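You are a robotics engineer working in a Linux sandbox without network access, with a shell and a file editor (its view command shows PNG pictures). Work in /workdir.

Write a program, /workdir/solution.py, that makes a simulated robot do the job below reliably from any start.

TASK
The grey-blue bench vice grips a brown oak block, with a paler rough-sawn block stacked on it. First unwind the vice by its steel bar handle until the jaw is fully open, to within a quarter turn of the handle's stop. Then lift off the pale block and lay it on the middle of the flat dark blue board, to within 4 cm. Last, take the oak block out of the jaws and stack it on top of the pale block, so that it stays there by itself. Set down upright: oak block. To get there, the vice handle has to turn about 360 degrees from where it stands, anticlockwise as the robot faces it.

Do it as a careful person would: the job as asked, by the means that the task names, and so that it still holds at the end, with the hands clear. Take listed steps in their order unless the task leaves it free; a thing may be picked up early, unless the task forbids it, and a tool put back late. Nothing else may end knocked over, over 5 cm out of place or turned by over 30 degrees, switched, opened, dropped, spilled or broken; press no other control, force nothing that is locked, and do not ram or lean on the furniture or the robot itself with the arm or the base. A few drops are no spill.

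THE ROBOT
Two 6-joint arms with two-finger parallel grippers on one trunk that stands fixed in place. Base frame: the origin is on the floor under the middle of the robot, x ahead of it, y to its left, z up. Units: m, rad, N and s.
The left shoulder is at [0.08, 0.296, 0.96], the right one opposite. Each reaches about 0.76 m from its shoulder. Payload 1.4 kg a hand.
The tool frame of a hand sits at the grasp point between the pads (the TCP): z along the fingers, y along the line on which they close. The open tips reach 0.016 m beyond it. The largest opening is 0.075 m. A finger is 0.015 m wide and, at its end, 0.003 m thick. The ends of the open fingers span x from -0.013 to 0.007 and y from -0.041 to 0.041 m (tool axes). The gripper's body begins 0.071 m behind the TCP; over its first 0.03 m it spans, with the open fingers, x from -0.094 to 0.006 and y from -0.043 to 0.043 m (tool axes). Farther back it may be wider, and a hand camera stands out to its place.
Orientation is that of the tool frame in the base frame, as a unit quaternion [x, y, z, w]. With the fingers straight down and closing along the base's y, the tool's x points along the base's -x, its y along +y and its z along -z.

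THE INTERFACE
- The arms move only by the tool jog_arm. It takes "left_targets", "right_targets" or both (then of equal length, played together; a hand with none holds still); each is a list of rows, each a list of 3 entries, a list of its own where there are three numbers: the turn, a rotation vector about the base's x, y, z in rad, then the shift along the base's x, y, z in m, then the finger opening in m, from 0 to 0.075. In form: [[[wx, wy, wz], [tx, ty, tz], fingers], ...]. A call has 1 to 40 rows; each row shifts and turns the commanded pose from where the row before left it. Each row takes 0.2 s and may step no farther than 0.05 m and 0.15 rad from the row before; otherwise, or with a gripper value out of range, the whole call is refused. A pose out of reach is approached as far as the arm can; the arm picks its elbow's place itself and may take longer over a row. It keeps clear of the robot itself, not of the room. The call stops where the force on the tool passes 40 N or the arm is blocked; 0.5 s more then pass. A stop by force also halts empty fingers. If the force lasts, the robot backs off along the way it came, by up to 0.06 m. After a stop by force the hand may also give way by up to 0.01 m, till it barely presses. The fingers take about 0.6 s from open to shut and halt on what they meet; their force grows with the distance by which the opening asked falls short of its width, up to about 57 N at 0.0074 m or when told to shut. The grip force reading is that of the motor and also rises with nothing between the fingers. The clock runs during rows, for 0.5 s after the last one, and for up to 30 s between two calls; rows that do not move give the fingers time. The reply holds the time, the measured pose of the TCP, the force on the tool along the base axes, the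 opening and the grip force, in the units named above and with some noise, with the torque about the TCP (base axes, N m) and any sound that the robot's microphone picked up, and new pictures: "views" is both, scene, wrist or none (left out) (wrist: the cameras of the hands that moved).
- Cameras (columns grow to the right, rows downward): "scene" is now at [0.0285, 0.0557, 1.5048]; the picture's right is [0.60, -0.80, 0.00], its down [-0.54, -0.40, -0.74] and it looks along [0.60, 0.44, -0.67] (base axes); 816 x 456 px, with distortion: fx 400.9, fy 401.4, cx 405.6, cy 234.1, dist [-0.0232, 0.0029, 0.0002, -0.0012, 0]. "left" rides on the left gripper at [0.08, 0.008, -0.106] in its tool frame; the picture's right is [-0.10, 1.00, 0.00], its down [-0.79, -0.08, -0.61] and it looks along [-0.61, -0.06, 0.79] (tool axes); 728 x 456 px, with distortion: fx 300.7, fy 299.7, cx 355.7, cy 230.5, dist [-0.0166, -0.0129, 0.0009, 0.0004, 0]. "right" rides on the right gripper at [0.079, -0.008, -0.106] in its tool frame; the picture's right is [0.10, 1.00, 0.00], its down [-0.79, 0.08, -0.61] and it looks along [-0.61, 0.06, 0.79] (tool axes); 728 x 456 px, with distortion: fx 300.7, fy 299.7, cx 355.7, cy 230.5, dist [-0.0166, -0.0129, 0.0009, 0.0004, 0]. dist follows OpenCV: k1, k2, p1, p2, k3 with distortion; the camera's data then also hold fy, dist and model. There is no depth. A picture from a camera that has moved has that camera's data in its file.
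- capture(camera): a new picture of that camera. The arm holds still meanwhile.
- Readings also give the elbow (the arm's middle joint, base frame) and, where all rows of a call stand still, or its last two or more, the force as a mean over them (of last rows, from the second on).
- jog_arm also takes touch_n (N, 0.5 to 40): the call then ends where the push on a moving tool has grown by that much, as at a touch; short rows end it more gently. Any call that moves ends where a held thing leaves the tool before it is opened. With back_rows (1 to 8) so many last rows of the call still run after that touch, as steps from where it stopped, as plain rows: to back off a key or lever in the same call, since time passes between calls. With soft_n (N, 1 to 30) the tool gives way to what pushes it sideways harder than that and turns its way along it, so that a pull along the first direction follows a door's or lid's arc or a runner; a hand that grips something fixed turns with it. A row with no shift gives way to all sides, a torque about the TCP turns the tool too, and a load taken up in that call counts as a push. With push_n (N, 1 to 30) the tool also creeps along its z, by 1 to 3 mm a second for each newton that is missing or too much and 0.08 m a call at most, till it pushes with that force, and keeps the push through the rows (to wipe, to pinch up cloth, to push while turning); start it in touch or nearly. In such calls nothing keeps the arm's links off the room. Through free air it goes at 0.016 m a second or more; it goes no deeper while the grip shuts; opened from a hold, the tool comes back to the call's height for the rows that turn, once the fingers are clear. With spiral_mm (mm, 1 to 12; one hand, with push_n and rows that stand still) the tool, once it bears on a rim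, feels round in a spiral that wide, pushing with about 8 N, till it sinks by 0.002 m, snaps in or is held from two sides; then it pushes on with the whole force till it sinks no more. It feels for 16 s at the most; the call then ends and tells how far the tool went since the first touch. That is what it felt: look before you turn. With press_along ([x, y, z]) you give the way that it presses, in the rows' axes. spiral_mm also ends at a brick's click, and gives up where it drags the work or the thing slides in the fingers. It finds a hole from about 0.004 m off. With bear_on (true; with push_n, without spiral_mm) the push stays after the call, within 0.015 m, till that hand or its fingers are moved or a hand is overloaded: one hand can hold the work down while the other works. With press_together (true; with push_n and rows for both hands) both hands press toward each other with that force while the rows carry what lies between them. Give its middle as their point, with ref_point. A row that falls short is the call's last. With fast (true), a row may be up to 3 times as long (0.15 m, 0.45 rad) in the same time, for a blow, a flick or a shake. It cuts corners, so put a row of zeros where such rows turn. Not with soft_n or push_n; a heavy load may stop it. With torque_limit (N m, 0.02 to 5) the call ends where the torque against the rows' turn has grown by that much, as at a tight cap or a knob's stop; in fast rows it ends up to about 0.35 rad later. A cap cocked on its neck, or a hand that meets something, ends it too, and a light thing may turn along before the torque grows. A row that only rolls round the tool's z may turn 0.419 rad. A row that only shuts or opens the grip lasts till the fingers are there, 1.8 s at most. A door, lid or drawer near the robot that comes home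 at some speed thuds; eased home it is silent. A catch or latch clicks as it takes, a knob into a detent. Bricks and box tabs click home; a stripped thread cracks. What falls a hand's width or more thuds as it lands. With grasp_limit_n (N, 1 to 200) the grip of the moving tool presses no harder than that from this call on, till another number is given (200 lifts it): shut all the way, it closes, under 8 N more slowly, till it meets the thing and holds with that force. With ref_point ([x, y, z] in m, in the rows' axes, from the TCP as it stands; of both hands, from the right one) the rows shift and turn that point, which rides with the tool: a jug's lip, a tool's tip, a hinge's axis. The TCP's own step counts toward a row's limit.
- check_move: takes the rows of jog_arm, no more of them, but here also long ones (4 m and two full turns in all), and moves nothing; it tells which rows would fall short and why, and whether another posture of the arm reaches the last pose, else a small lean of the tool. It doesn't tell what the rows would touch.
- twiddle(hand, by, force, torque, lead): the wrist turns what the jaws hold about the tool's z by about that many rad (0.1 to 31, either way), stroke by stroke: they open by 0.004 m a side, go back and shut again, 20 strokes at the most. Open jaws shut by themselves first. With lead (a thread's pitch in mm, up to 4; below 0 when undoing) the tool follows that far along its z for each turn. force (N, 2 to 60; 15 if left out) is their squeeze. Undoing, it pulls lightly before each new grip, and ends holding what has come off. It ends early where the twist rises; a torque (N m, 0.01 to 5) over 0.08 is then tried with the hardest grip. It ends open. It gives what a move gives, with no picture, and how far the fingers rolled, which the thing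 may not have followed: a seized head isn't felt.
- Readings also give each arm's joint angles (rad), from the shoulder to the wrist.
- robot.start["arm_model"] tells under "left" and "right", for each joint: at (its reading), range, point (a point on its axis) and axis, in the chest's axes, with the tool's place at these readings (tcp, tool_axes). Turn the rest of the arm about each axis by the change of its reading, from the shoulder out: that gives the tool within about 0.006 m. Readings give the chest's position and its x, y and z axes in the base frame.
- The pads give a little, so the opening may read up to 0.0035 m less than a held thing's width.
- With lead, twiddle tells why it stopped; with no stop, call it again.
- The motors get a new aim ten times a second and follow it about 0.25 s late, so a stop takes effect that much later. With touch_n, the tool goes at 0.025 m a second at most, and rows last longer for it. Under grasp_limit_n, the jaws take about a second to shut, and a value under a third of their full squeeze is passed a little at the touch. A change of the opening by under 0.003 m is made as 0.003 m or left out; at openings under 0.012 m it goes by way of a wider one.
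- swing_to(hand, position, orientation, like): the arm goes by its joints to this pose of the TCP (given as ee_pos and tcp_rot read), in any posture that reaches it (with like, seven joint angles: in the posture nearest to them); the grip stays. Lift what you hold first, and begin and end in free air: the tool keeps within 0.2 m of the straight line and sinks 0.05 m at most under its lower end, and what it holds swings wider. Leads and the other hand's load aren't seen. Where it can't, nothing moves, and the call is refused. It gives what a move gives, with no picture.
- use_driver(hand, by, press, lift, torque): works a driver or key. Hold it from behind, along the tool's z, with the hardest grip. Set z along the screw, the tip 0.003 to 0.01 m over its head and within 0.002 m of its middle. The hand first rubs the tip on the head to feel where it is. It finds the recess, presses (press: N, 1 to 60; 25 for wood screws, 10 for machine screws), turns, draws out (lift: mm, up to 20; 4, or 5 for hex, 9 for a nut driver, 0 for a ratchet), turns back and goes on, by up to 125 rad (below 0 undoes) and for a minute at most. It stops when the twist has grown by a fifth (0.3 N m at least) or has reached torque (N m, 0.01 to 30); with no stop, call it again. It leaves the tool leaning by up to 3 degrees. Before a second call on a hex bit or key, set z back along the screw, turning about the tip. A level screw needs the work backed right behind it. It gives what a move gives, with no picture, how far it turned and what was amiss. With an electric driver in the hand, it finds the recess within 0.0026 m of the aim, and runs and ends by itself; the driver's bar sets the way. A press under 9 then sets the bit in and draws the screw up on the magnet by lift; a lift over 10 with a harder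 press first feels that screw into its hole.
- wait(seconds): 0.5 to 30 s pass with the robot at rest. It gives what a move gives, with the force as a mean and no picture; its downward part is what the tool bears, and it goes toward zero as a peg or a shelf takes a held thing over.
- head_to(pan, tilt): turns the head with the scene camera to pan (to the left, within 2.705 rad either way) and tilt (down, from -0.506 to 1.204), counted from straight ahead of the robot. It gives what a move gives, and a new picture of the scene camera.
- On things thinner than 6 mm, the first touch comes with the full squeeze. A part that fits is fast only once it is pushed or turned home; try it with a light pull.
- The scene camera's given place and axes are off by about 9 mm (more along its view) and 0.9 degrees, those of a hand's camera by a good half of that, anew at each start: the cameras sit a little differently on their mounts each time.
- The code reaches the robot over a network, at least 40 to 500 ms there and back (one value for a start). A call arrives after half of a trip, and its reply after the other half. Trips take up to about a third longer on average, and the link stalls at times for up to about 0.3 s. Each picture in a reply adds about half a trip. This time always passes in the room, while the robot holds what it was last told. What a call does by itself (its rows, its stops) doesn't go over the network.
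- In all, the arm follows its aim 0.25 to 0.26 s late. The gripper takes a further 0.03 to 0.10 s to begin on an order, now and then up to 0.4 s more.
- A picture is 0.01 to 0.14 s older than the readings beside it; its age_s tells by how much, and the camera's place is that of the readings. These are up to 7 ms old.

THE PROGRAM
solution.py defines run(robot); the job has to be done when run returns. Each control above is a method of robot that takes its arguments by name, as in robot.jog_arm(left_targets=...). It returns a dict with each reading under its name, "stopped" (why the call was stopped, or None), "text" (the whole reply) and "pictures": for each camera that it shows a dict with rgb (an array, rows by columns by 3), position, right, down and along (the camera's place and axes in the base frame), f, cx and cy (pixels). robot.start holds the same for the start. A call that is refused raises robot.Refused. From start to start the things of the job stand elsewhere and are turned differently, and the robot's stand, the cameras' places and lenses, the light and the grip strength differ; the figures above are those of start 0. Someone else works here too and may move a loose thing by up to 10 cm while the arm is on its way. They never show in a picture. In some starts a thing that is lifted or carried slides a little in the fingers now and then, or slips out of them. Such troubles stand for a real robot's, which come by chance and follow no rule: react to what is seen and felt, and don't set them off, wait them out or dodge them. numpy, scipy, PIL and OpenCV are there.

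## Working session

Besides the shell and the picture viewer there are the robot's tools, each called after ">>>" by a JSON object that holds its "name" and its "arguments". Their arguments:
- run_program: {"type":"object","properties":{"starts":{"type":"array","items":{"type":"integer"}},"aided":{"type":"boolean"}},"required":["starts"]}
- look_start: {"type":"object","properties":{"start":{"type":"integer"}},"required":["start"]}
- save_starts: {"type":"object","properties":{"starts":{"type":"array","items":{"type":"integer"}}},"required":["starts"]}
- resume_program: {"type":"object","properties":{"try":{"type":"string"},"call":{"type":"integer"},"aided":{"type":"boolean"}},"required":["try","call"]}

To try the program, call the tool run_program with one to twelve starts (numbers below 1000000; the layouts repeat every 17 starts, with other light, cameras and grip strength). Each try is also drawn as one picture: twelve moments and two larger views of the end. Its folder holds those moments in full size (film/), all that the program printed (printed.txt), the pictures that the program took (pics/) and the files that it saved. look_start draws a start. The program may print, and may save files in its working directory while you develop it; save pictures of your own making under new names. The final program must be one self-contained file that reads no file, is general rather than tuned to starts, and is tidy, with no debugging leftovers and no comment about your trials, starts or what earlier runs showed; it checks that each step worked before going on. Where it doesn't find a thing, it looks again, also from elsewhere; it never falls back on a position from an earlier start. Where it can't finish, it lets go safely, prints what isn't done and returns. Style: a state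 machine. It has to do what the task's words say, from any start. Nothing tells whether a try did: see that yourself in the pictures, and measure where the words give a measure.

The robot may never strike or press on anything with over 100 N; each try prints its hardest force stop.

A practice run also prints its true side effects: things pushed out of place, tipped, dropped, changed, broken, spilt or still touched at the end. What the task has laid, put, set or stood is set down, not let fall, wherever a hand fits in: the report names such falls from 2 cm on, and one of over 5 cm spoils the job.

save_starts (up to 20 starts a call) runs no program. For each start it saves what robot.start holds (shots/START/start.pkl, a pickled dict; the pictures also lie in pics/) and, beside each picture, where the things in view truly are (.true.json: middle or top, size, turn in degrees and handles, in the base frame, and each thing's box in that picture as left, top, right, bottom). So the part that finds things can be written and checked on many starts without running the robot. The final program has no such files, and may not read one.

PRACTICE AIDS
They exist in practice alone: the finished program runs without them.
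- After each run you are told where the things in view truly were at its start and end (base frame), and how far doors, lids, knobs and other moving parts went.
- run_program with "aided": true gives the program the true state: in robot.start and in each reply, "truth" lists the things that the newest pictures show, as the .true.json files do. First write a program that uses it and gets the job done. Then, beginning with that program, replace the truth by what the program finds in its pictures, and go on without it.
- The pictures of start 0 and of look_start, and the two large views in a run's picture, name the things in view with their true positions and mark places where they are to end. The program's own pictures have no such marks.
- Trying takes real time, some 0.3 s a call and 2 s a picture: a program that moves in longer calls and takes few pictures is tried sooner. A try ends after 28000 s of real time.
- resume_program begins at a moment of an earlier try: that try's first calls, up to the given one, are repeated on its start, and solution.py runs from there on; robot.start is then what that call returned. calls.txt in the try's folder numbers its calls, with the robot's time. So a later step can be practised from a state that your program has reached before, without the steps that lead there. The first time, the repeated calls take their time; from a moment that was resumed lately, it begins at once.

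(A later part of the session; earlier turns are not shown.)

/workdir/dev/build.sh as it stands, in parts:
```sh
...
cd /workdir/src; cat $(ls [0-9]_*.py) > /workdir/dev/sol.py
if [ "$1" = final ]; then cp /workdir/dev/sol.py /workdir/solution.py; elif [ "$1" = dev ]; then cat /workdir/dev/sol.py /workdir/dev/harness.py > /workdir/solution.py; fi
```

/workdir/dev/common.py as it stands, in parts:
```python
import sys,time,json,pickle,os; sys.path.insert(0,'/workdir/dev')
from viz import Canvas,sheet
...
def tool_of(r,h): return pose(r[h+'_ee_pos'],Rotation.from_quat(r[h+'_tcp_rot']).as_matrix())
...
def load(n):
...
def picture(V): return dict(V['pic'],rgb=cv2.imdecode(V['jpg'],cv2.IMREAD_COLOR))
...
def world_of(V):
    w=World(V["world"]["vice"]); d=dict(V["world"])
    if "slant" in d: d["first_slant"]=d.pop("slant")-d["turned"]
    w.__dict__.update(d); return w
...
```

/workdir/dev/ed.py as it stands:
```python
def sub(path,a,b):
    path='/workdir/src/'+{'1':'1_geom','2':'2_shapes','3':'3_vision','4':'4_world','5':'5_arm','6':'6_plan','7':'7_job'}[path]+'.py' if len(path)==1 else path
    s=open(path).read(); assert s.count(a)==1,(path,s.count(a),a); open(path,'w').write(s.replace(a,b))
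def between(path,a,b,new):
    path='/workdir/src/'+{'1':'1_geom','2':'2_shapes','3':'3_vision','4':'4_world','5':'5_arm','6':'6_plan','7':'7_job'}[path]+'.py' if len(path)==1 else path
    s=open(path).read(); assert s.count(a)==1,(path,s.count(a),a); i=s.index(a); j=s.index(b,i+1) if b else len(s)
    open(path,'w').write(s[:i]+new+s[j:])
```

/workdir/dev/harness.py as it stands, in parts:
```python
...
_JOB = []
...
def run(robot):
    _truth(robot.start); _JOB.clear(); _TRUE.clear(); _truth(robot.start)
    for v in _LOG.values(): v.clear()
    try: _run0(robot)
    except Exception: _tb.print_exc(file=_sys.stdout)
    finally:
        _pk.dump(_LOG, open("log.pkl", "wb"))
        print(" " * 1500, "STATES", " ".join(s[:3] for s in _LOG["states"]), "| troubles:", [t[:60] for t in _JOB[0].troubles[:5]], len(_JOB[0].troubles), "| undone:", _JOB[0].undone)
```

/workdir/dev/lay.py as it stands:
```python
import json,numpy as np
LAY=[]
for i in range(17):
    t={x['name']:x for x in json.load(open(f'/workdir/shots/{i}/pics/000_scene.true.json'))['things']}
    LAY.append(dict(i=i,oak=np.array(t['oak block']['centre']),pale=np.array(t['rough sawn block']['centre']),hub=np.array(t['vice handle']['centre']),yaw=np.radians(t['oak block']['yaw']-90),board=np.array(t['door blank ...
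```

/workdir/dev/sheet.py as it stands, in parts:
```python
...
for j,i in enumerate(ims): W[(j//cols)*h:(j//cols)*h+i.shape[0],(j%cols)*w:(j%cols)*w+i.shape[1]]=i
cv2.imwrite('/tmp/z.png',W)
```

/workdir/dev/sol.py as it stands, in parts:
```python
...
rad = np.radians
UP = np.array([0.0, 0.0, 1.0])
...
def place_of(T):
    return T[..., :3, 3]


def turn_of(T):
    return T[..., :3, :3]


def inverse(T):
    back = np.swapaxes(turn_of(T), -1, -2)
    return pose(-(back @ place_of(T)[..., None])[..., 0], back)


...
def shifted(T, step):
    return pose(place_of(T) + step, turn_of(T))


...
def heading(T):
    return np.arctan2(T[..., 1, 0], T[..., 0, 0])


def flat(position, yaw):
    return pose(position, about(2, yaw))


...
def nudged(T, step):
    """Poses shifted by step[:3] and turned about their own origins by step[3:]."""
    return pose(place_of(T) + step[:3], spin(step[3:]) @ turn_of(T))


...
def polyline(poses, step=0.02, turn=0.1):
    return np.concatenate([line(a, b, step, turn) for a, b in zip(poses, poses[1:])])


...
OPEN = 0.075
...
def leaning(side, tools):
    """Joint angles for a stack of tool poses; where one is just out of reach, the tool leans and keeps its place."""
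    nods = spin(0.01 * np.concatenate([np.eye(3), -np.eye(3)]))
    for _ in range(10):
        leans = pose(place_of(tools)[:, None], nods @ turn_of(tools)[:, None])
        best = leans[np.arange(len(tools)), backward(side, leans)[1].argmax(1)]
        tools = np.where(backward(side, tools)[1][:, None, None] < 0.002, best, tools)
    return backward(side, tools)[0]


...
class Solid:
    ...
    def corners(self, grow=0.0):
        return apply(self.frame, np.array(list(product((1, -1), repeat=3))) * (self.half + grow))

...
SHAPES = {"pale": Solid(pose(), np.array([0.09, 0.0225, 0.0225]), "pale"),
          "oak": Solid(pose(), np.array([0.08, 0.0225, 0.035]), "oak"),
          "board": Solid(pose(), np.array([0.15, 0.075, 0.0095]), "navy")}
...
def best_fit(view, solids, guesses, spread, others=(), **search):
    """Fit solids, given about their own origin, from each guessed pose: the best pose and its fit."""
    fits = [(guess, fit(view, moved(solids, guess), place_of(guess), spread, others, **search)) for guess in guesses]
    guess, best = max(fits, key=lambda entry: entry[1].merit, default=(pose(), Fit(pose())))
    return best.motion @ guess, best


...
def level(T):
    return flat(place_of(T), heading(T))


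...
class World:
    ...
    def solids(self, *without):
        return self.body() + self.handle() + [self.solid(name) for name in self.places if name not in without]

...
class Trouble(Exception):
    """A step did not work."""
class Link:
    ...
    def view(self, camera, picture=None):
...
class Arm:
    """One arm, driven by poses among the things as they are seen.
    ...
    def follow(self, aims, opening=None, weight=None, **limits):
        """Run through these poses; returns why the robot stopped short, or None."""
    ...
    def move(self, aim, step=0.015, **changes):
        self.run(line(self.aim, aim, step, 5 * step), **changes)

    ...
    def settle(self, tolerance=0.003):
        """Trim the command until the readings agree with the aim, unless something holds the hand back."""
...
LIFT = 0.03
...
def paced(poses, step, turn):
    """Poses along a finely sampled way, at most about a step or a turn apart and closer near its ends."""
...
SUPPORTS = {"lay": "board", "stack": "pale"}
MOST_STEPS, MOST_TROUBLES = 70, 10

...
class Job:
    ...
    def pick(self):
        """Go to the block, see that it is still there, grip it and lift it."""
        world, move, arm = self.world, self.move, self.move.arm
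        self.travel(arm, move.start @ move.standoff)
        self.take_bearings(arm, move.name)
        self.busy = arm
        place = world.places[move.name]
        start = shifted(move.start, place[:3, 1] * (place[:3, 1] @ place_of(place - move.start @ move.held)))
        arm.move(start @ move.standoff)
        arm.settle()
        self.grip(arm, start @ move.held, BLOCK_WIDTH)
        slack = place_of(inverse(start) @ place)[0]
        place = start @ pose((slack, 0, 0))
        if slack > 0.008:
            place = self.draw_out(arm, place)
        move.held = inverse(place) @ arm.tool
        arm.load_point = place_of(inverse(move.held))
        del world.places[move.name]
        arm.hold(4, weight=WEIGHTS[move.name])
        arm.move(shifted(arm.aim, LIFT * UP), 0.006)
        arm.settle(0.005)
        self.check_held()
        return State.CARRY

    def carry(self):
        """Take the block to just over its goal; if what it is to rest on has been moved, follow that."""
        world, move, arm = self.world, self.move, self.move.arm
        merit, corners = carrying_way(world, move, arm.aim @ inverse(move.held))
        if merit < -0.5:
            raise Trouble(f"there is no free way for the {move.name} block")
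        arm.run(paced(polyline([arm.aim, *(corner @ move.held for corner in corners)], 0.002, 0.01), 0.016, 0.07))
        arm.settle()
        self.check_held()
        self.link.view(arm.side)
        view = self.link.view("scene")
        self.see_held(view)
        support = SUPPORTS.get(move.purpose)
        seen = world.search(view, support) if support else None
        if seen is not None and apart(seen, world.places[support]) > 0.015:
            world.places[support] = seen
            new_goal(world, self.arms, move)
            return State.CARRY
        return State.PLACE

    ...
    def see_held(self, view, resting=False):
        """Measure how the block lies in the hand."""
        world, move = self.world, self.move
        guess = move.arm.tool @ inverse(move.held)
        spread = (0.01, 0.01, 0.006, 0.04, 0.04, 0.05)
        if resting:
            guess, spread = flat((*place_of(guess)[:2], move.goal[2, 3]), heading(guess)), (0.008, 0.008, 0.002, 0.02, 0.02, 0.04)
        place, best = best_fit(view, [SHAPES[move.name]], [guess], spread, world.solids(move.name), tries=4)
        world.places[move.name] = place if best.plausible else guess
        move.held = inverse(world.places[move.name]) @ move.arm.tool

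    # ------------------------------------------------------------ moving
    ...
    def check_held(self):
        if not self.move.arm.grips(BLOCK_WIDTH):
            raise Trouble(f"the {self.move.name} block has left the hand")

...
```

```bash
cd /workdir; cat > /tmp/hv.py <<'E'
import sys; sys.path.insert(0,'/workdir/dev')
from common import *
ims=[]
for run in sys.argv[1:]:
    L=load(run)
    vs=[V for V in L['views'] if V['camera']!='scene' and V['state'] in('CARRY','PLACE') and V['move']['purpose']!='aside']
    for V in vs[-4:]:
        im=cv2.resize(picture(V)['rgb'],None,fx=.55,fy=.55,interpolation=cv2.INTER_AREA)[::-1,::-1].copy()
        cv2.putText(im,f"{run} {V['state']} {V['move']['name']}",(4,14),0,.45,(255,255,0),1); ims.append(im)
rows=[np.hstack(ims[i:i+4]) for i in range(0,len(ims)-3,4)]
cv2.imwrite('/tmp/z.png',np.vstack(rows)[...,::-1])
E
python /tmp/hv.py 9_23 9_21 9_25 9_29
```

```text
(no output)
```

View /tmp/z.png

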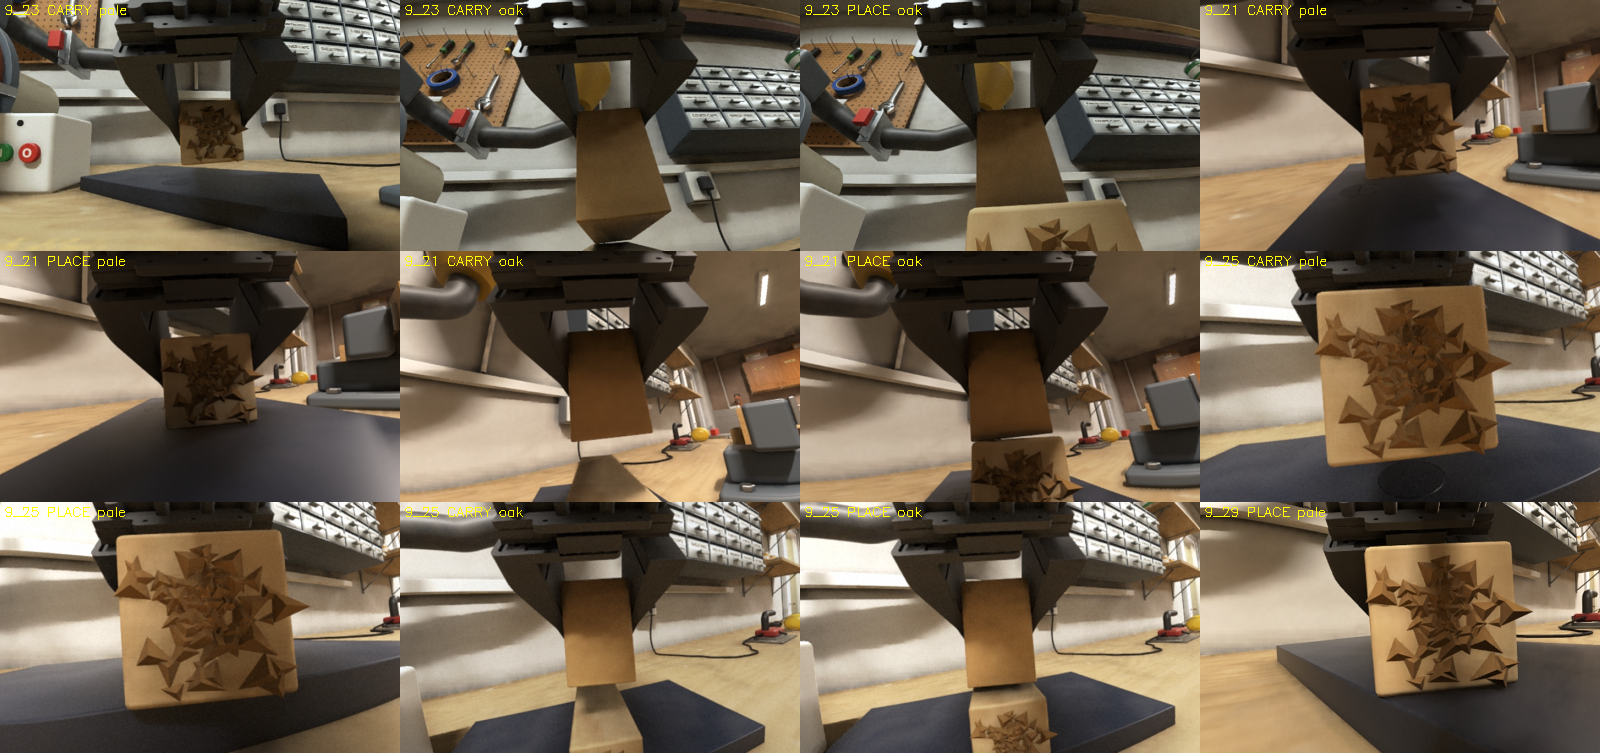

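```bash
cd /workdir; cat > dev/bench_held.py <<'E'
import sys; sys.path.insert(0,'/workdir/dev')
from common import *
def cases(runs):
    for run in runs:
        L=load(run)
        for k,V in enumerate(L['views']):
            if V['camera']!='scene' or V['state'] not in('CARRY','PLACE'): continue
            m=V['move']; w=world_of(V); t=V['truth']; name=m['name']
            off=place_of(w.places['board'])-t['board']['centre'] if m['purpose']!='aside' else place_of(w.places['oak'])-t['oak']['centre']
            tool=nudged(tool_of(V['readings'],m['arm']),-V['bias'][m['arm']])
            true=flat(np.array(t[name]['centre'])+off,rad(t[name]['yaw']-(90 if name=='pale' else 0))+heading(w.vice)-LAY[int(run.split('_')[1])%17]['yaw'])
            yield run,k,V,m,w,tool,true,t[name]['tilt']
if __name__=='__main__':
    for run,k,V,m,w,tool,true,tl in cases(sys.argv[1:]):
        L=load(run); f=[f for f in L['fits'] if f['view']==k and f['who']=='see_held'][0]
        guess=tool@inverse(m['held']); got=f['result']['motion']@f['solids'][0]['frame']
        e=lambda T:(turn_of(m['goal']).T@place_of(T-true)*1000).round()
        print(run,k,V['state'][:3],m['name'],m['purpose'],'guess err',e(guess),'fit err',e(got),f"found {f['result']['found']:.2f} n={f['result']['edges']} tilt {tl} true-goal",(place_of(inverse(m['goal'])@true)*1000).round())
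E
python dev/bench_held.py 9_23 9_21 9_22 9_25 9_26 9_27 9_28 9_29 9_30 9_33 8_7 8_15 8_2 | sed 's/\. / /g; s/\.\]/]/g; s/  */ /g; s/\[ /[/g' | grep -v aside
```

```text
9_23 8 CAR pale lay guess err [3 13 16] fit err [-5 -2 10] found 0.73 n=69 tilt 3 true-goal [-1 -12 33]
9_23 14 CAR oak stack guess err [-12 6 22] fit err [-20 -5 14] found 0.80 n=68 tilt 5 true-goal [13 -5 8]
9_23 16 PLA oak stack guess err [-22 -1 9] fit err [-16 -3 -2] found 0.77 n=73 tilt 3 true-goal [24 2 2]
9_21 14 CAR pale lay guess err [-4 3 1] fit err [-3 -2 1] found 0.88 n=35 tilt 2 true-goal [5 -3 32]
9_21 16 PLA pale lay guess err [-3 -2 -1] fit err [-1 -1 -1] found 0.97 n=31 tilt 2 true-goal [4 2 1]
9_21 22 CAR oak stack guess err [-4 4 3] fit err [-2 -2 2] found 0.87 n=40 tilt 3 true-goal [5 -7 26]
9_21 24 PLA oak stack guess err [-3 -5 -0] fit err [2 0 -0] found 0.82 n=39 tilt 2 true-goal [-0 2 1]
9_22 14 CAR pale lay guess err [-4 5 5] fit err [-3 -2 5] found 0.84 n=49 tilt 1 true-goal [4 -6 28]
9_22 16 PLA pale lay guess err [-3 -4 2] fit err [1 -1 -1] found 0.95 n=40 tilt 0 true-goal [6 4 1]
9_22 20 CAR oak stack guess err [-4 5 3] fit err [-2 -1 2] found 0.85 n=43 tilt 1 true-goal [3 -7 26]
9_22 22 PLA oak stack guess err [-3 -1 3] fit err [-0 -1 1] found 0.81 n=34 tilt 1 true-goal [8 1 -0]
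9_25 14 CAR pale lay guess err [-2 4 0] fit err [-5 0 -2] found 0.91 n=34 tilt 2 true-goal [2 -5 32]
9_25 16 PLA pale lay guess err [-5 -0 -2] fit err [2 -0 1] found 0.91 n=35 tilt 0 true-goal [5 -1 -0]
9_25 20 CAR oak stack guess err [-3 6 6] fit err [-0 5 7] found 0.92 n=29 tilt 5 true-goal [3 -7 24]
9_25 22 PLA oak stack guess err [-1 3 5] fit err [2 4 -3] found 0.76 n=37 tilt 2 true-goal [5 -4 3]
9_26 8 CAR pale lay guess err [0 -2 5] fit err [-2 -1 4] found 0.94 n=66 tilt 3 true-goal [-1 1 24]
9_26 10 PLA pale lay guess err [-2 -1 2] fit err [1 1 -1] found 0.95 n=60 tilt 0 true-goal [1 1 1]
9_26 14 CAR oak stack guess err [-4 5 2] fit err [-3 -1 2] found 0.94 n=59 tilt 3 true-goal [2 -6 29]
9_26 16 PLA oak stack guess err [-3 -1 2] fit err [1 1 -1] found 0.97 n=54 tilt 1 true-goal [5 3 1]
9_27 16 CAR pale lay guess err [-3 8 10] fit err [-5 -1 7] found 0.94 n=31 tilt 3 true-goal [3 -8 22]
9_27 18 PLA pale lay guess err [-6 -1 5] fit err [-0 1 -1] found 0.97 n=37 tilt 2 true-goal [13 1 1]
9_27 20 PLA pale lay guess err [0 -2 0] fit err [1 1 -1] found 1.00 n=29 tilt 1 true-goal [2 2 1]
9_27 24 CAR oak stack guess err [-1 9 4] fit err [-2 2 3] found 0.81 n=49 tilt 3 true-goal [0 -11 24]
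9_27 26 PLA oak stack guess err [-2 1 3] fit err [2 2 -1] found 0.96 n=43 tilt 3 true-goal [5 0 1]
9_28 16 CAR pale lay guess err [-1 4 4] fit err [-2 -1 2] found 0.90 n=58 tilt 2 true-goal [2 -5 27]
9_28 18 PLA pale lay guess err [-1 -3 1] fit err [1 1 -1] found 0.98 n=49 tilt 1 true-goal [4 2 1]
9_28 22 CAR oak stack guess err [-2 3 3] fit err [-2 -1 4] found 0.97 n=60 tilt 2 true-goal [2 -2 28]
9_28 24 PLA oak stack guess err [-1 -4 1] fit err [1 1 -1] found 0.92 n=56 tilt 1 true-goal [3 6 1]
9_28 26 PLA oak stack guess err [1 2 1] fit err [2 1 0] found 0.78 n=56 tilt 0 true-goal [-0 -1 -0]
9_29 8 CAR pale lay guess err [-5 12 9] fit err [-9 -3 5] found 0.87 n=71 tilt 4 true-goal [5 -12 23]
9_29 10 PLA pale lay guess err [-9 -1 4] fit err [1 1 -1] found 0.79 n=72 tilt 3 true-goal [12 4 2]
9_29 12 PLA pale lay guess err [2 -0 -1] fit err [2 1 -1] found 0.84 n=72 tilt 2 true-goal [1 2 1]
9_29 16 CAR oak stack guess err [-6 2 10] fit err [-7 -4 7] found 0.89 n=68 tilt 1 true-goal [6 -1 22]
9_29 18 PLA oak stack guess err [-8 -4 7] fit err [1 1 -1] found 0.87 n=64 tilt 0 true-goal [7 7 2]
9_29 20 PLA oak stack guess err [2 -1 1] fit err [-2 -2 -2] found 0.69 n=66 tilt 1 true-goal [-3 2 2]
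9_30 8 CAR pale lay guess err [-5 -0 8] fit err [-5 -3 5] found 0.97 n=63 tilt 1 true-goal [3 0 24]
9_30 10 PLA pale lay guess err [-6 -4 4] fit err [1 1 -1] found 0.96 n=60 tilt 1 true-goal [8 4 2]
9_30 14 CAR oak stack guess err [-6 2 7] fit err [-5 -3 4] found 0.91 n=66 tilt 2 true-goal [4 -2 24]
9_30 16 PLA oak stack guess err [-5 -3 4] fit err [-1 1 0] found 0.90 n=64 tilt 1 true-goal [5 5 -0]
9_33 20 CAR pale lay guess err [-0 2 2] fit err [1 1 1] found 0.85 n=66 tilt 1 true-goal [0 -1 31]
9_33 22 PLA pale lay guess err [1 1 -0] fit err [1 2 -1] found 0.83 n=63 tilt 1 true-goal [3 -1 1]
9_33 26 CAR oak stack guess err [-6 5 4] fit err [-3 0 3] found 0.97 n=66 tilt 1 true-goal [7 -4 27]
9_33 28 PLA oak stack guess err [-4 2 4] fit err [1 4 0] found 0.94 n=64 tilt 0 true-goal [5 -2 0]
8_7 8 CAR pale lay guess err [2 -4 11] fit err [-1 -5 10] found 0.64 n=60 tilt 3 true-goal [-1 4 19]
8_7 10 PLA pale lay guess err [-0 -7 8] fit err [2 1 -1] found 0.91 n=50 tilt 1 true-goal [7 9 1]
8_7 14 CAR oak stack guess err [-1 6 4] fit err [-0 1 2] found 0.92 n=61 tilt 3 true-goal [0 -5 28]
8_7 16 PLA oak stack guess err [-0 1 1] fit err [1 2 0] found 0.96 n=59 tilt 1 true-goal [2 0 -0]
8_15 14 CAR pale lay guess err [2 9 6] fit err [0 1 4] found 0.84 n=45 tilt 3 true-goal [-2 -9 27]
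8_15 16 PLA pale lay guess err [-0 -0 2] fit err [2 0 -1] found 0.77 n=35 tilt 2 true-goal [9 0 1]
8_15 20 CAR oak stack guess err [-13 9 5] fit err [-7 -3 7] found 0.83 n=34 tilt 3 true-goal [13 -9 24]
8_15 22 PLA oak stack guess err [-7 -3 4] fit err [-1 -1 -1] found 0.97 n=34 tilt 2 true-goal [7 4 2]
8_2 14 CAR pale lay guess err [-3 8 6] fit err [-3 -1 3] found 0.87 n=72 tilt 3 true-goal [5 -10 25]
8_2 16 PLA pale lay guess err [-3 1 3] fit err [-1 1 -1] found 0.91 n=70 tilt 2 true-goal [5 1 1]
8_2 20 CAR oak stack guess err [-8 6 2] fit err [-3 -2 3] found 0.96 n=69 tilt 2 true-goal [7 -7 27]
8_2 22 PLA oak stack guess err [-3 -0 2] fit err [1 1 -2] found 0.88 n=64 tilt 2 true-goal [2 1 3]
```

```bash
cd /workdir; cp -r src dev/src_009; cat > /tmp/e1.py <<'E'
import sys; sys.path.insert(0,'/workdir/dev')
from ed import *
sub('1','[:, None, None] < 0.002, best','[:, None, None] < 0.006, best')
sub('7','''        arm.move(shifted(arm.aim, LIFT * UP), 0.006)
        arm.settle(0.005)
        self.check_held()
''','''        arm.move(shifted(arm.aim, LIFT * UP), 0.006)
        self.check_held()
''')
sub('7','''        arm.run(paced(polyline([arm.aim, *(corner @ move.held for corner in corners)], 0.002, 0.01), 0.016, 0.07))
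        arm.settle()
        self.check_held()
        self.link.view(arm.side)
''','''        for leg, tolerance in ((corners[:2], 0.008), (corners[2:], 0.003)):
            arm.run(paced(polyline([arm.aim, *(corner @ move.held for corner in leg)], 0.002, 0.01), 0.016, 0.07))
            arm.settle(tolerance)
            self.check_held()
''')
sub('7','''            self.link.view(arm.side)
            self.see_held''','''            self.see_held''')
between('7','        guess = move.arm.tool @ inverse(move.held)','        world.places[move.name] = place if','''        guess = move.arm.tool @ inverse(move.held)
        guesses, spread = [guess], (0.01, 0.01, 0.006, 0.04, 0.04, 0.05)
        if resting:
            drop, sight = move.goal[2, 3] - guess[2, 3], place_of(guess) - view.eye
            guesses = [level(shifted(guess, drop * way / way[2])) for way in (UP, sight)]
            guess, spread = guesses[0], (0.008, 0.008, 0.002, 0.02, 0.02, 0.04)
        place, best = best_fit(view, [SHAPES[move.name]], guesses, spread, world.solids(move.name), tries=4)
''')
sub('/workdir/dev/harness.py','" " * 1500','" " * 2600')
E
python /tmp/e1.py
cat > dev/inject.py <<'E'


# ================================================================ dev only: injected drops
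_run1 = Arm.run
_DROPS = {"n": 0}
def _arm_run(self, aims, **kw):
    names = [f.name for f in _tb.extract_stack()]
    if names[-2] == "carry":
        j = _JOB[0]; key = (j.move.name, j.move.purpose)
        rnd = _DROPS.setdefault("rnd", np.random.default_rng(int(abs(j.world.vice[0, 3]) * 1e7)))
        n = _DROPS.get(j.move.name, 0)
        if n < _MOST[j.move.name] and len(aims) > 3 and rnd.random() < (0.3 if len(aims) < 12 else 1.0):
            _DROPS[j.move.name] = n + 1
            k = max(1, int(len(aims) * rnd.random()))
            _run1(self, aims[:k], **kw)
            print(f"   INJECT {key} at {k}/{len(aims)} block at {place_of(self.tool @ inverse(j.move.held))}")
            self.weight = 0.0
            self.follow([self.aim], opening=OPEN)
            raise Trouble("injected drop")
    return _run1(self, aims, **kw)
Arm.run = _arm_run
_MOST = {"pale": 1, "oak": 1}
_run2 = run
def run(robot):
    _DROPS.clear(); _run2(robot)
E
sed -i 's#fi$#elif [ "$1" = drop ]; then cat /workdir/dev/sol.py /workdir/dev/harness.py /workdir/dev/inject.py > /workdir/solution.py; fi#' dev/build.sh; sed -i 's/^MOST_STEPS, MOST_TROUBLES = 70, 10/MOST_STEPS, MOST_TROUBLES = 70, 10/' src/7_job.py; bash dev/build.sh drop; echo "MOST_TROUBLES = 5" >> solution.py; python -c "import solution"; cat dev/build.sh
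```

```text
#!/bin/bash
# build.sh [final]
cd /workdir/src; cat $(ls [0-9]_*.py) > /workdir/dev/sol.py
if [ "$1" = final ]; then cp /workdir/dev/sol.py /workdir/solution.py; elif [ "$1" = dev ]; then cat /workdir/dev/sol.py /workdir/dev/harness.py > /workdir/solution.py; elif [ "$1" = drop ]; then cat /workdir/dev/sol.py /workdir/dev/harness.py /workdir/dev/inject.py > /workdir/solution.py; fi
```

>>> {"name": "run_program", "arguments": {"starts": [40,41,43,46,47,34,35,38], "aided": true}}

```text
start 40: the program ran to its end; ended at 399 s after 156 calls; force stops 0; side effects: vice block tipped; vice block was dropped, not set down; picture: runs/010_start40/film.png
truly, at the start (base frame, m): vice handle middle [0.473, -0.02, 0.955], turned to 360.2 degrees (shut 0.0, open 2000.0); rough sawn block middle [0.62, -0.02, 1.052], turned 90.0 degrees; door blank offcut middle [0.835, 0.219, 0.909], turned 54.0 degrees; oak block middle [0.622, -0.02, 0.995], turned 90.0 degrees; vice jaw middle [0.553, -0.02, 0.975], slid to 0.009 (shut 0.0, open 0.05); shelf with loose edging middle [0.7, -0.52, 0.972], turned -90.0 degrees; hinge cup mark middle [0.803, 0.243, 0.918], slid to 0.0 (shut 0.0, open 0.012)
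truly, at the end (base frame, m): vice handle middle [0.464, -0.02, 0.955], turned to 1.8 degrees (shut 0.0, open 2000.0); rough sawn block middle [0.811, 0.221, 0.941], turned 83.0 degrees; door blank offcut middle [0.835, 0.219, 0.909], turned 54.0 degrees; oak block middle [0.732, 0.148, 0.941], turned 167.0 degrees
truly, parts that move: vice handle turns from 0 (shut) to 2000 (open) degrees: 360.2 at the start, -0 to 360.2 on the way, 1.8 at the end; vice jaw slides from 0 (shut) to 50 (open) mm: 9 at the start, 0 to 9 on the way, 0 at the end; hinge cup mark slides from 0 (shut) to 12 (open) mm: 0 at the start, 0 to 0 on the way, 0 at the end; disc sander stop button slides from 0 (shut) to 3 (open) mm: -0 at the start, -0 to -0 on the way, -0 at the end; disc sander start button slides from 0 (shut) to 3 (open) mm: -0 at the start, -0 to -0 on the way, -0 at the end; extractor blast gate slides from 0 (shut) to 85 (open) mm: 0 at the start, 0 to 0 on the way, 0 at the end; sanding disc turns from 0 (shut) to 360 (open) degrees: 0 at the start, 0 to 0 on the way, 0 at the end
                                                                                                                                                                                                                                                                                                                                                                                                                                                                                                                                                                                                                                                                                                                                                                                                                                                                                                                                                                                                                                                                                                                                                                                                                                                                                                                                                   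                                                                                                                                                                                                                                                                                                                                                                                                                                                                                                                                                                                                                                                                                                                                                                                                                                                                                                  STATES SUR UNW UNW UNW ASS PIC CAR REC ASS PIC CAR PLA ASS PIC REC ASS PIC CAR REC ASS PIC CAR PLA ASS PIC REC ASS PIC CAR GIV | troubles: ['injected drop', 'the left arm stopped: out of reach', 'there is no free way for the pale block', 'the left arm stopped: out of reach', 'injected drop'] 5 | undone: ['stack the oak block on it']

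start 41: the program ran to its end; ended at 429 s after 152 calls; force stops 0; side effects: vice block tipped; picture: runs/010_start41/film.png
truly, at the start (base frame, m): vice handle middle [0.419, 0.179, 0.955], turned to 360.2 degrees (shut 0.0, open 2000.0); rough sawn block middle [0.523, 0.283, 1.052], turned 135.0 degrees; door blank offcut middle [0.595, 0.653, 0.909], turned 32.0 degrees; oak block middle [0.524, 0.284, 0.995], turned 135.0 degrees; disc sander stop button middle [0.355, 0.759, 0.955], slid to -0.0 (shut 0.0, open 0.003); vice jaw middle [0.476, 0.235, 0.975], slid to 0.009 (shut 0.0, open 0.05); disc sander start button middle [0.33, 0.785, 0.955], slid to -0.0 (shut 0.0, open 0.003); hinge cup mark middle [0.574, 0.687, 0.918], slid to 0.0 (shut 0.0, open 0.012)
truly, at the end (base frame, m): vice handle middle [0.413, 0.173, 0.955], turned to 4.2 degrees (shut 0.0, open 2000.0); rough sawn block middle [0.601, 0.667, 0.941], turned 113.0 degrees; door blank offcut middle [0.595, 0.653, 0.909], turned 32.0 degrees; oak block middle [0.64, 0.51, 0.922], turned -149.0 degrees; disc sander stop button middle [0.355, 0.759, 0.955], slid to -0.0 (shut 0.0, open 0.003); disc sander start button middle [0.33, 0.785, 0.955], slid to -0.0 (shut 0.0, open 0.003); sanding disc middle [0.226, 0.933, 1.07], turned to 0.0 degrees (shut 0.0, open 360.0); extractor blast gate middle [0.418, 0.938, 1.2], slid to 0.0 (shut 0.0, open 0.085)
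truly, parts that move: vice handle turns from 0 (shut) to 2000 (open) degrees: 360.2 at the start, -0 to 360.2 on the way, 4.2 at the end; disc sander stop button slides from 0 (shut) to 3 (open) mm: -0 at the start, -0 to -0 on the way, -0 at the end; vice jaw slides from 0 (shut) to 50 (open) mm: 9 at the start, 0 to 9 on the way, 0.1 at the end; disc sander start button slides from 0 (shut) to 3 (open) mm: -0 at the start, -0 to -0 on the way, -0 at the end; hinge cup mark slides from 0 (shut) to 12 (open) mm: 0 at the start, 0 to 0 on the way, 0 at the end; sanding disc turns from 0 (shut) to 360 (open) degrees: 0 at the start, 0 to 0 on the way, 0 at the end; extractor blast gate slides from 0 (shut) to 85 (open) mm: 0 at the start, 0 to 0 on the way, 0 at the end; chip extractor start button slides from 0 (shut) to 3 (open) mm: -0 at the start, -0 to -0 on the way, -0 at the end
                                                                                                                                                                                                                                                                                                                                                                                                                                                                                                                                                                                                                                                                                                                                                                                                                                                                                                                                                                                                                                                                                                                                                                                                                                                                                                                                                                                                                                                                                                                                                             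                                                                                                                                                                                                                                                                                                                                                                                                                                                                                                                                                                                                                                                                            STATES SUR UNW UNW UNW ASS PIC CAR REC ASS PIC CAR PLA ASS PIC CAR PLA ASS PIC CAR REC ASS PIC REC ASS PIC REC ASS PIC GIV | troubles: ['injected drop', 'injected drop', 'the oak block is not where it was', 'the fingers closed to 0.000 m, not to 0.045 m', 'the fingers closed to 0.000 m, not to 0.045 m'] 5 | undone: ['stack the oak block on it']

start 43: the program ran to its end; ended at 242 s after 79 calls; force stops 0; side effects: vice block tipped; rough sawn block was let fall 2 cm into its place; picture: runs/010_start43/film.png
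truly, at the start (base frame, m): vice handle middle [0.419, 0.179, 0.955], turned to 360.2 degrees (shut 0.0, open 2000.0); rough sawn block middle [0.523, 0.283, 1.052], turned 135.0 degrees; door blank offcut middle [0.648, 0.615, 0.909], turned -64.0 degrees; oak block middle [0.524, 0.284, 0.995], turned 135.0 degrees; disc sander stop button middle [0.355, 0.759, 0.955], slid to -0.0 (shut 0.0, open 0.003); vice jaw middle [0.476, 0.235, 0.975], slid to 0.009 (shut 0.0, open 0.05); disc sander start button middle [0.33, 0.785, 0.955], slid to -0.0 (shut 0.0, open 0.003)
truly, at the end (base frame, m): vice handle middle [0.413, 0.173, 0.955], turned to 1.4 degrees (shut 0.0, open 2000.0); rough sawn block middle [0.642, 0.598, 0.941], turned 113.0 degrees; door blank offcut middle [0.648, 0.615, 0.909], turned -64.0 degrees; oak block middle [0.655, 0.504, 0.941], turned -175.0 degrees; disc sander stop button middle [0.355, 0.759, 0.955], slid to -0.0 (shut 0.0, open 0.003); disc sander start button middle [0.33, 0.785, 0.955], slid to -0.0 (shut 0.0, open 0.003); sanding disc middle [0.226, 0.933, 1.07], turned to 0.0 degrees (shut 0.0, open 360.0)
truly, parts that move: vice handle turns from 0 (shut) to 2000 (open) degrees: 360.2 at the start, -0 to 360.2 on the way, 1.4 at the end; disc sander stop button slides from 0 (shut) to 3 (open) mm: -0 at the start, -0 to -0 on the way, -0 at the end; vice jaw slides from 0 (shut) to 50 (open) mm: 9 at the start, 0 to 9 on the way, 0 at the end; disc sander start button slides from 0 (shut) to 3 (open) mm: -0 at the start, -0 to -0 on the way, -0 at the end; sanding disc turns from 0 (shut) to 360 (open) degrees: 0 at the start, 0 to 0 on the way, 0 at the end; extractor blast gate slides from 0 (shut) to 85 (open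) mm: 0 at the start, 0 to 0 on the way, 0 at the end; chip extractor stop button slides from 0 (shut) to 3 (open) mm: -0 at the start, -0 to -0 on the way, -0 at the end; chip extractor start button slides from 0 (shut) to 3 (open) mm: -0 at the start, -0 to -0 on the way, -0 at the end
                                                                                                                                                                                                                                                                                                                                                                                                                                                                                                                                                                                                                                                                                                                                                                                                                                                                                                                                                                                                                                                                                                                                                                                                                                                                                                                                                                                                                                                                                                                                                                                                                                                                                                                                                                                                                                                                                                                                                                                                                                                                                                                                                                                               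                                                                                                                    STATES SUR UNW UNW UNW ASS PIC CAR REC ASS PIC CAR REC ASS REC ASS REC ASS GIV | troubles: ['injected drop', 'injected drop', 'the oak piece is not to be seen', 'the oak piece is not to be seen', 'the oak piece is not to be seen'] 5 | undone: ['stack the oak block on it']

start 46: the program ran to its end; ended at 285 s after 115 calls; force stops 0; side effects: none; picture: runs/010_start46/film.png
truly, at the start (base frame, m): vice handle middle [0.349, 0.179, 0.955], turned to 360.2 degrees (shut 0.0, open 2000.0); rough sawn block middle [0.453, 0.283, 1.052], turned 135.0 degrees; door blank offcut middle [0.58, 0.61, 0.909], turned -120.0 degrees; oak block middle [0.454, 0.284, 0.995], turned 135.0 degrees; vice jaw middle [0.405, 0.235, 0.975], slid to 0.009 (shut 0.0, open 0.05); disc sander stop button middle [0.284, 0.759, 0.955], slid to -0.0 (shut 0.0, open 0.003); disc sander start button middle [0.259, 0.785, 0.955], slid to -0.0 (shut 0.0, open 0.003); hinge cup mark middle [0.614, 0.589, 0.918], slid to 0.0 (shut 0.0, open 0.012)
truly, at the end (base frame, m): vice handle middle [0.342, 0.173, 0.955], turned to 1.7 degrees (shut 0.0, open 2000.0); rough sawn block middle [0.589, 0.617, 0.941], turned 120.0 degrees; door blank offcut middle [0.58, 0.61, 0.909], turned -120.0 degrees; oak block middle [0.599, 0.625, 0.999], turned -150.0 degrees; disc sander stop button middle [0.284, 0.759, 0.955], slid to -0.0 (shut 0.0, open 0.003); disc sander start button middle [0.259, 0.785, 0.955], slid to -0.0 (shut 0.0, open 0.003); sanding disc middle [0.155, 0.933, 1.07], turned to 0.0 degrees (shut 0.0, open 360.0)
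truly, parts that move: vice handle turns from 0 (shut) to 2000 (open) degrees: 360.2 at the start, -0 to 360.2 on the way, 1.7 at the end; vice jaw slides from 0 (shut) to 50 (open) mm: 9 at the start, 0 to 9 on the way, 0 at the end; disc sander stop button slides from 0 (shut) to 3 (open) mm: -0 at the start, -0 to -0 on the way, -0 at the end; disc sander start button slides from 0 (shut) to 3 (open) mm: -0 at the start, -0 to -0 on the way, -0 at the end; hinge cup mark slides from 0 (shut) to 12 (open) mm: 0 at the start, 0 to 0 on the way, 0 at the end; extractor blast gate slides from 0 (shut) to 85 (open) mm: 0 at the start, 0 to 0 on the way, 0 at the end; sanding disc turns from 0 (shut) to 360 (open) degrees: 0 at the start, 0 to 0 on the way, 0 at the end; chip extractor stop button slides from 0 (shut) to 3 (open) mm: -0 at the start, -0 to -0 on the way, -0 at the end
                                                                                                                                                                                                                                                                                                                                                                                                                                                                                                                                                                                                                                                                                                                                                                                                                                                                                                                                                                                                                                                                                                                                                                                                                                                                                                                                                                                                                                                                                                                                                                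                                                                                                                                                                                                                                                                                                                                                                                                                                                                                                                                                                                                                                                                                                                                                                                                                                                                           STATES SUR UNW UNW UNW ASS PIC CAR REC ASS PIC CAR PLA ASS PIC CAR REC ASS PIC CAR PLA ASS | troubles: ['injected drop', 'injected drop'] 2 | undone: []

start 47: the program ran to its end; ended at 297 s after 106 calls; force stops 0; side effects: vice block tipped; vice block doesn't lie flat; picture: runs/010_start47/film.png
truly, at the start (base frame, m): vice handle middle [0.49, 0.179, 0.955], turned to 360.2 degrees (shut 0.0, open 2000.0); rough sawn block middle [0.594, 0.283, 1.052], turned 135.0 degrees; door blank offcut middle [0.556, 0.609, 0.909], turned -29.0 degrees; oak block middle [0.595, 0.284, 0.995], turned 135.0 degrees; vice jaw middle [0.546, 0.235, 0.975], slid to 0.009 (shut 0.0, open 0.05); hinge cup mark middle [0.576, 0.644, 0.918], slid to 0.0 (shut 0.0, open 0.012)
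truly, at the end (base frame, m): vice handle middle [0.484, 0.173, 0.955], turned to 3.6 degrees (shut 0.0, open 2000.0); rough sawn block middle [0.552, 0.608, 0.941], turned 102.0 degrees; door blank offcut middle [0.557, 0.609, 0.909], turned -29.0 degrees; oak block middle [0.536, 0.374, 0.981], turned 141.0 degrees; sanding disc middle [0.296, 0.933, 1.07], turned to 0.0 degrees (shut 0.0, open 360.0); disc sander start button middle [0.4, 0.785, 0.955], slid to -0.0 (shut 0.0, open 0.003); disc sander stop button middle [0.426, 0.759, 0.955], slid to -0.0 (shut 0.0, open 0.003)
truly, parts that move: vice handle turns from 0 (shut) to 2000 (open) degrees: 360.2 at the start, -0 to 360.2 on the way, 3.6 at the end; vice jaw slides from 0 (shut) to 50 (open) mm: 9 at the start, 0 to 9 on the way, 0.1 at the end; hinge cup mark slides from 0 (shut) to 12 (open) mm: 0 at the start, 0 to 0 on the way, 0 at the end; sanding disc turns from 0 (shut) to 360 (open) degrees: 0 at the start, 0 to 0 on the way, 0 at the end; disc sander start button slides from 0 (shut) to 3 (open) mm: -0 at the start, -0 to -0 on the way, -0 at the end; disc sander stop button slides from 0 (shut) to 3 (open) mm: -0 at the start, -0 to -0 on the way, -0 at the end; extractor blast gate slides from 0 (shut) to 85 (open) mm: 0 at the start, 0 to 0 on the way, 0 at the end
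                                                                                                                                                                                                                                                                                                                                                                                                                                                                                                                                                                                                                                                                                                                                                                                                                                                                                                                                                                                                                                                                                                                                                                                                                                                                                                                                                                                                                                                                                                                                                                                                                                                                                                                                                                                                                                                                                                                                                                                                                                                                                                                                                                                                                                                                                                   STATES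 SUR UNW UNW UNW ASS PIC CAR REC ASS PIC CAR PLA ASS PIC CAR REC ASS REC ASS REC ASS GIV | troubles: ['injected drop', 'injected drop', 'the oak piece is not to be seen', 'the oak piece is not to be seen', 'the oak piece is not to be seen'] 5 | undone: ['stack the oak block on it']

start 34: the program ran to its end; ended at 289 s after 101 calls; force stops 0; side effects: rough block tipped; vice block tipped; vice block was dropped, not set down; vice block doesn't lie flat; picture: runs/010_start34/film.png
truly, at the start (base frame, m): vice handle middle [0.455, 0.073, 0.955], turned to 360.2 degrees (shut 0.0, open 2000.0); rough sawn block middle [0.559, 0.177, 1.052], turned 135.0 degrees; door blank offcut middle [0.625, 0.434, 0.909], turned 172.0 degrees; oak block middle [0.56, 0.178, 0.995], turned 135.0 degrees; vice jaw middle [0.511, 0.129, 0.975], slid to 0.009 (shut 0.0, open 0.05); hinge cup mark middle [0.619, 0.395, 0.918], slid to 0.0 (shut 0.0, open 0.012)
truly, at the end (base frame, m): vice handle middle [0.448, 0.066, 0.955], turned to 1.2 degrees (shut 0.0, open 2000.0); rough sawn block middle [0.628, 0.444, 0.941], turned -107.0 degrees; door blank offcut middle [0.625, 0.435, 0.909], turned 171.0 degrees; oak block middle [0.612, 0.338, 0.935], turned 162.0 degrees; sanding disc middle [0.261, 0.827, 1.07], turned to 0.0 degrees (shut 0.0, open 360.0); extractor blast gate middle [0.453, 0.832, 1.2], slid to 0.0 (shut 0.0, open 0.085); disc sander start button middle [0.365, 0.679, 0.955], slid to -0.0 (shut 0.0, open 0.003); disc sander stop button middle [0.39, 0.653, 0.955], slid to -0.0 (shut 0.0, open 0.003)
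truly, parts that move: vice handle turns from 0 (shut) to 2000 (open) degrees: 360.2 at the start, -0 to 360.2 on the way, 1.2 at the end; vice jaw slides from 0 (shut) to 50 (open) mm: 9 at the start, -0 to 9 on the way, 0 at the end; hinge cup mark slides from 0 (shut) to 12 (open) mm: 0 at the start, 0 to 0 on the way, 0 at the end; sanding disc turns from 0 (shut) to 360 (open) degrees: 0 at the start, 0 to 0 on the way, 0 at the end; extractor blast gate slides from 0 (shut) to 85 (open) mm: 0 at the start, 0 to 0 on the way, 0 at the end; disc sander start button slides from 0 (shut) to 3 (open) mm: -0 at the start, -0 to -0 on the way, -0 at the end; disc sander stop button slides from 0 (shut) to 3 (open) mm: -0 at the start, -0 to -0 on the way, -0 at the end; chip extractor start button slides from 0 (shut) to 3 (open) mm: -0 at the start, -0 to -0 on the way, -0 at the end
                                                                                                                                                                                                                                                                                                                                                                                                                                                                                                                                                                                                                                                                                                                                                                                                                                                                                                                                                                                                                                                                                                                                                                                                                                                                                                                                                                                                                                                                                                                                                              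                                                                                                                                                                                                                                                                                                                                                                                                                                                                                                                                                                                                                                                                                                                               STATES SUR UNW UNW UNW ASS PIC CAR REC ASS PIC CAR PLA ASS PIC CAR REC ASS REC ASS REC ASS GIV | troubles: ['injected drop', 'injected drop', 'the board piece is not to be seen', 'the board piece is not to be seen', 'the board piece is not to be seen'] 5 | undone: ['stack the oak block on it']

start 35: the program ran to its end; ended at 353 s after 129 calls; force stops 0; side effects: vice block tipped; vice block doesn't lie flat; picture: runs/010_start35/film.png
truly, at the start (base frame, m): vice handle middle [0.49, 0.037, 0.955], turned to 360.2 degrees (shut 0.0, open 2000.0); rough sawn block middle [0.594, 0.142, 1.052], turned 135.0 degrees; door blank offcut middle [0.649, 0.505, 0.909], turned -145.0 degrees; oak block middle [0.595, 0.142, 0.995], turned 135.0 degrees; vice jaw middle [0.546, 0.094, 0.975], slid to 0.009 (shut 0.0, open 0.05); disc sander stop button middle [0.426, 0.618, 0.955], slid to -0.0 (shut 0.0, open 0.003); hinge cup mark middle [0.672, 0.472, 0.918], slid to 0.0 (shut 0.0, open 0.012)
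truly, at the end (base frame, m): vice handle middle [0.484, 0.031, 0.955], turned to 1.6 degrees (shut 0.0, open 2000.0); rough sawn block middle [0.656, 0.51, 0.941], turned 101.0 degrees; door blank offcut middle [0.649, 0.505, 0.909], turned -145.0 degrees; oak block middle [0.567, 0.155, 1.028], turned 135.0 degrees; sanding disc middle [0.296, 0.791, 1.07], turned to 0.0 degrees (shut 0.0, open 360.0); extractor blast gate middle [0.489, 0.796, 1.2], slid to 0.0 (shut 0.0, open 0.085); disc sander start button middle [0.4, 0.643, 0.955], slid to -0.0 (shut 0.0, open 0.003); disc sander stop button middle [0.426, 0.618, 0.955], slid to -0.0 (shut 0.0, open 0.003)
truly, parts that move: vice handle turns from 0 (shut) to 2000 (open) degrees: 360.2 at the start, -0 to 360.2 on the way, 1.6 at the end; vice jaw slides from 0 (shut) to 50 (open) mm: 9 at the start, -0 to 9 on the way, 0 at the end; disc sander stop button slides from 0 (shut) to 3 (open) mm: -0 at the start, -0 to -0 on the way, -0 at the end; hinge cup mark slides from 0 (shut) to 12 (open) mm: 0 at the start, 0 to 0 on the way, 0 at the end; sanding disc turns from 0 (shut) to 360 (open) degrees: 0 at the start, 0 to 0 on the way, 0 at the end; extractor blast gate slides from 0 (shut) to 85 (open) mm: 0 at the start, 0 to 0 on the way, 0 at the end; disc sander start button slides from 0 (shut) to 3 (open) mm: -0 at the start, -0 to -0 on the way, -0 at the end; cover caps drawer slides from 0 (shut) to 130 (open) mm: -0 at the start, -0 to -0 on the way, -0 at the end
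                                                                                                                                                                                                                                                                                                                                                                                                                                                                                                                                                                                                                                                                                                                                                                                                                                                                                                                                                                                                                                                                                                                                                                                                                                                                                                                                                                                                                                                                                                                                                                                                                                                                                                                                                                                                                                                                                                                                                                                                                                                                                                                                                                                                                                                                                   STATES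 SUR UNW UNW UNW ASS PIC CAR REC ASS PIC CAR PLA ASS PIC CAR PLA ASS PIC CAR REC ASS REC ASS REC ASS GIV | troubles: ['injected drop', 'injected drop', 'the oak piece is not to be seen', 'the oak piece is not to be seen', 'the oak piece is not to be seen'] 5 | undone: ['stack the oak block on it']

start 38: the program ran to its end; ended at 190 s after 57 calls; force stops 0; side effects: rough block on the floor; rough block was dropped, not set down; picture: runs/010_start38/film.png
truly, at the start (base frame, m): vice handle middle [0.631, -0.104, 0.955], turned to 360.2 degrees (shut 0.0, open 2000.0); rough sawn block middle [0.736, 0.0, 1.052], turned 135.0 degrees; door blank offcut middle [0.729, 0.268, 0.909], turned 6.0 degrees; oak block middle [0.736, 0.001, 0.995], turned 135.0 degrees; disc sander start button middle [0.542, 0.502, 0.955], slid to -0.0 (shut 0.0, open 0.003); disc sander stop button middle [0.567, 0.477, 0.955], slid to -0.0 (shut 0.0, open 0.003); vice jaw middle [0.688, -0.048, 0.975], slid to 0.009 (shut 0.0, open 0.05); hinge cup mark middle [0.725, 0.308, 0.918], slid to 0.0 (shut 0.0, open 0.012)
truly, at the end (base frame, m): vice handle middle [0.625, -0.11, 0.955], turned to 1.2 degrees (shut 0.0, open 2000.0); door blank offcut middle [0.729, 0.268, 0.909], turned 6.0 degrees; oak block middle [0.736, 0.001, 0.995], turned 135.0 degrees; sanding disc middle [0.438, 0.65, 1.07], turned to 0.0 degrees (shut 0.0, open 360.0); extractor blast gate middle [0.63, 0.655, 1.2], slid to 0.0 (shut 0.0, open 0.085)
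truly, parts that move: vice handle turns from 0 (shut) to 2000 (open) degrees: 360.2 at the start, -0 to 360.2 on the way, 1.2 at the end; disc sander start button slides from 0 (shut) to 3 (open) mm: -0 at the start, -0 to -0 on the way, -0 at the end; disc sander stop button slides from 0 (shut) to 3 (open) mm: -0 at the start, -0 to -0 on the way, -0 at the end; vice jaw slides from 0 (shut) to 50 (open) mm: 9 at the start, -0 to 9 on the way, 0 at the end; hinge cup mark slides from 0 (shut) to 12 (open) mm: 0 at the start, 0 to 0 on the way, 0 at the end; sanding disc turns from 0 (shut) to 360 (open) degrees: 0 at the start, 0 to 0 on the way, 0 at the end; extractor blast gate slides from 0 (shut) to 85 (open) mm: 0 at the start, 0 to 0 on the way, 0 at the end
                                                                                                                                                                                                                                                                                                                                                                                                                                                                                                                                                                                                                                                                                                                                                                                                                                                                                                                                                                                                                                                                                                                                                                                                                                                                                                                                                                                                                                                                                                                                                                                                                                                                                    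                                                                                                                                                                                                                                                                                                                                                                                                                                                                                                                      STATES SUR UNW UNW UNW ASS PIC CAR REC ASS REC ASS REC ASS REC ASS GIV | troubles: ['injected drop', 'no grip on the pale block gets it to its place', 'no grip on the pale block gets it to its place', 'no grip on the pale block gets it to its place', 'no grip on the pale block gets it to its place'] 5 | undone: ['lay the pale block on the board', 'stack the oak block on it']
```

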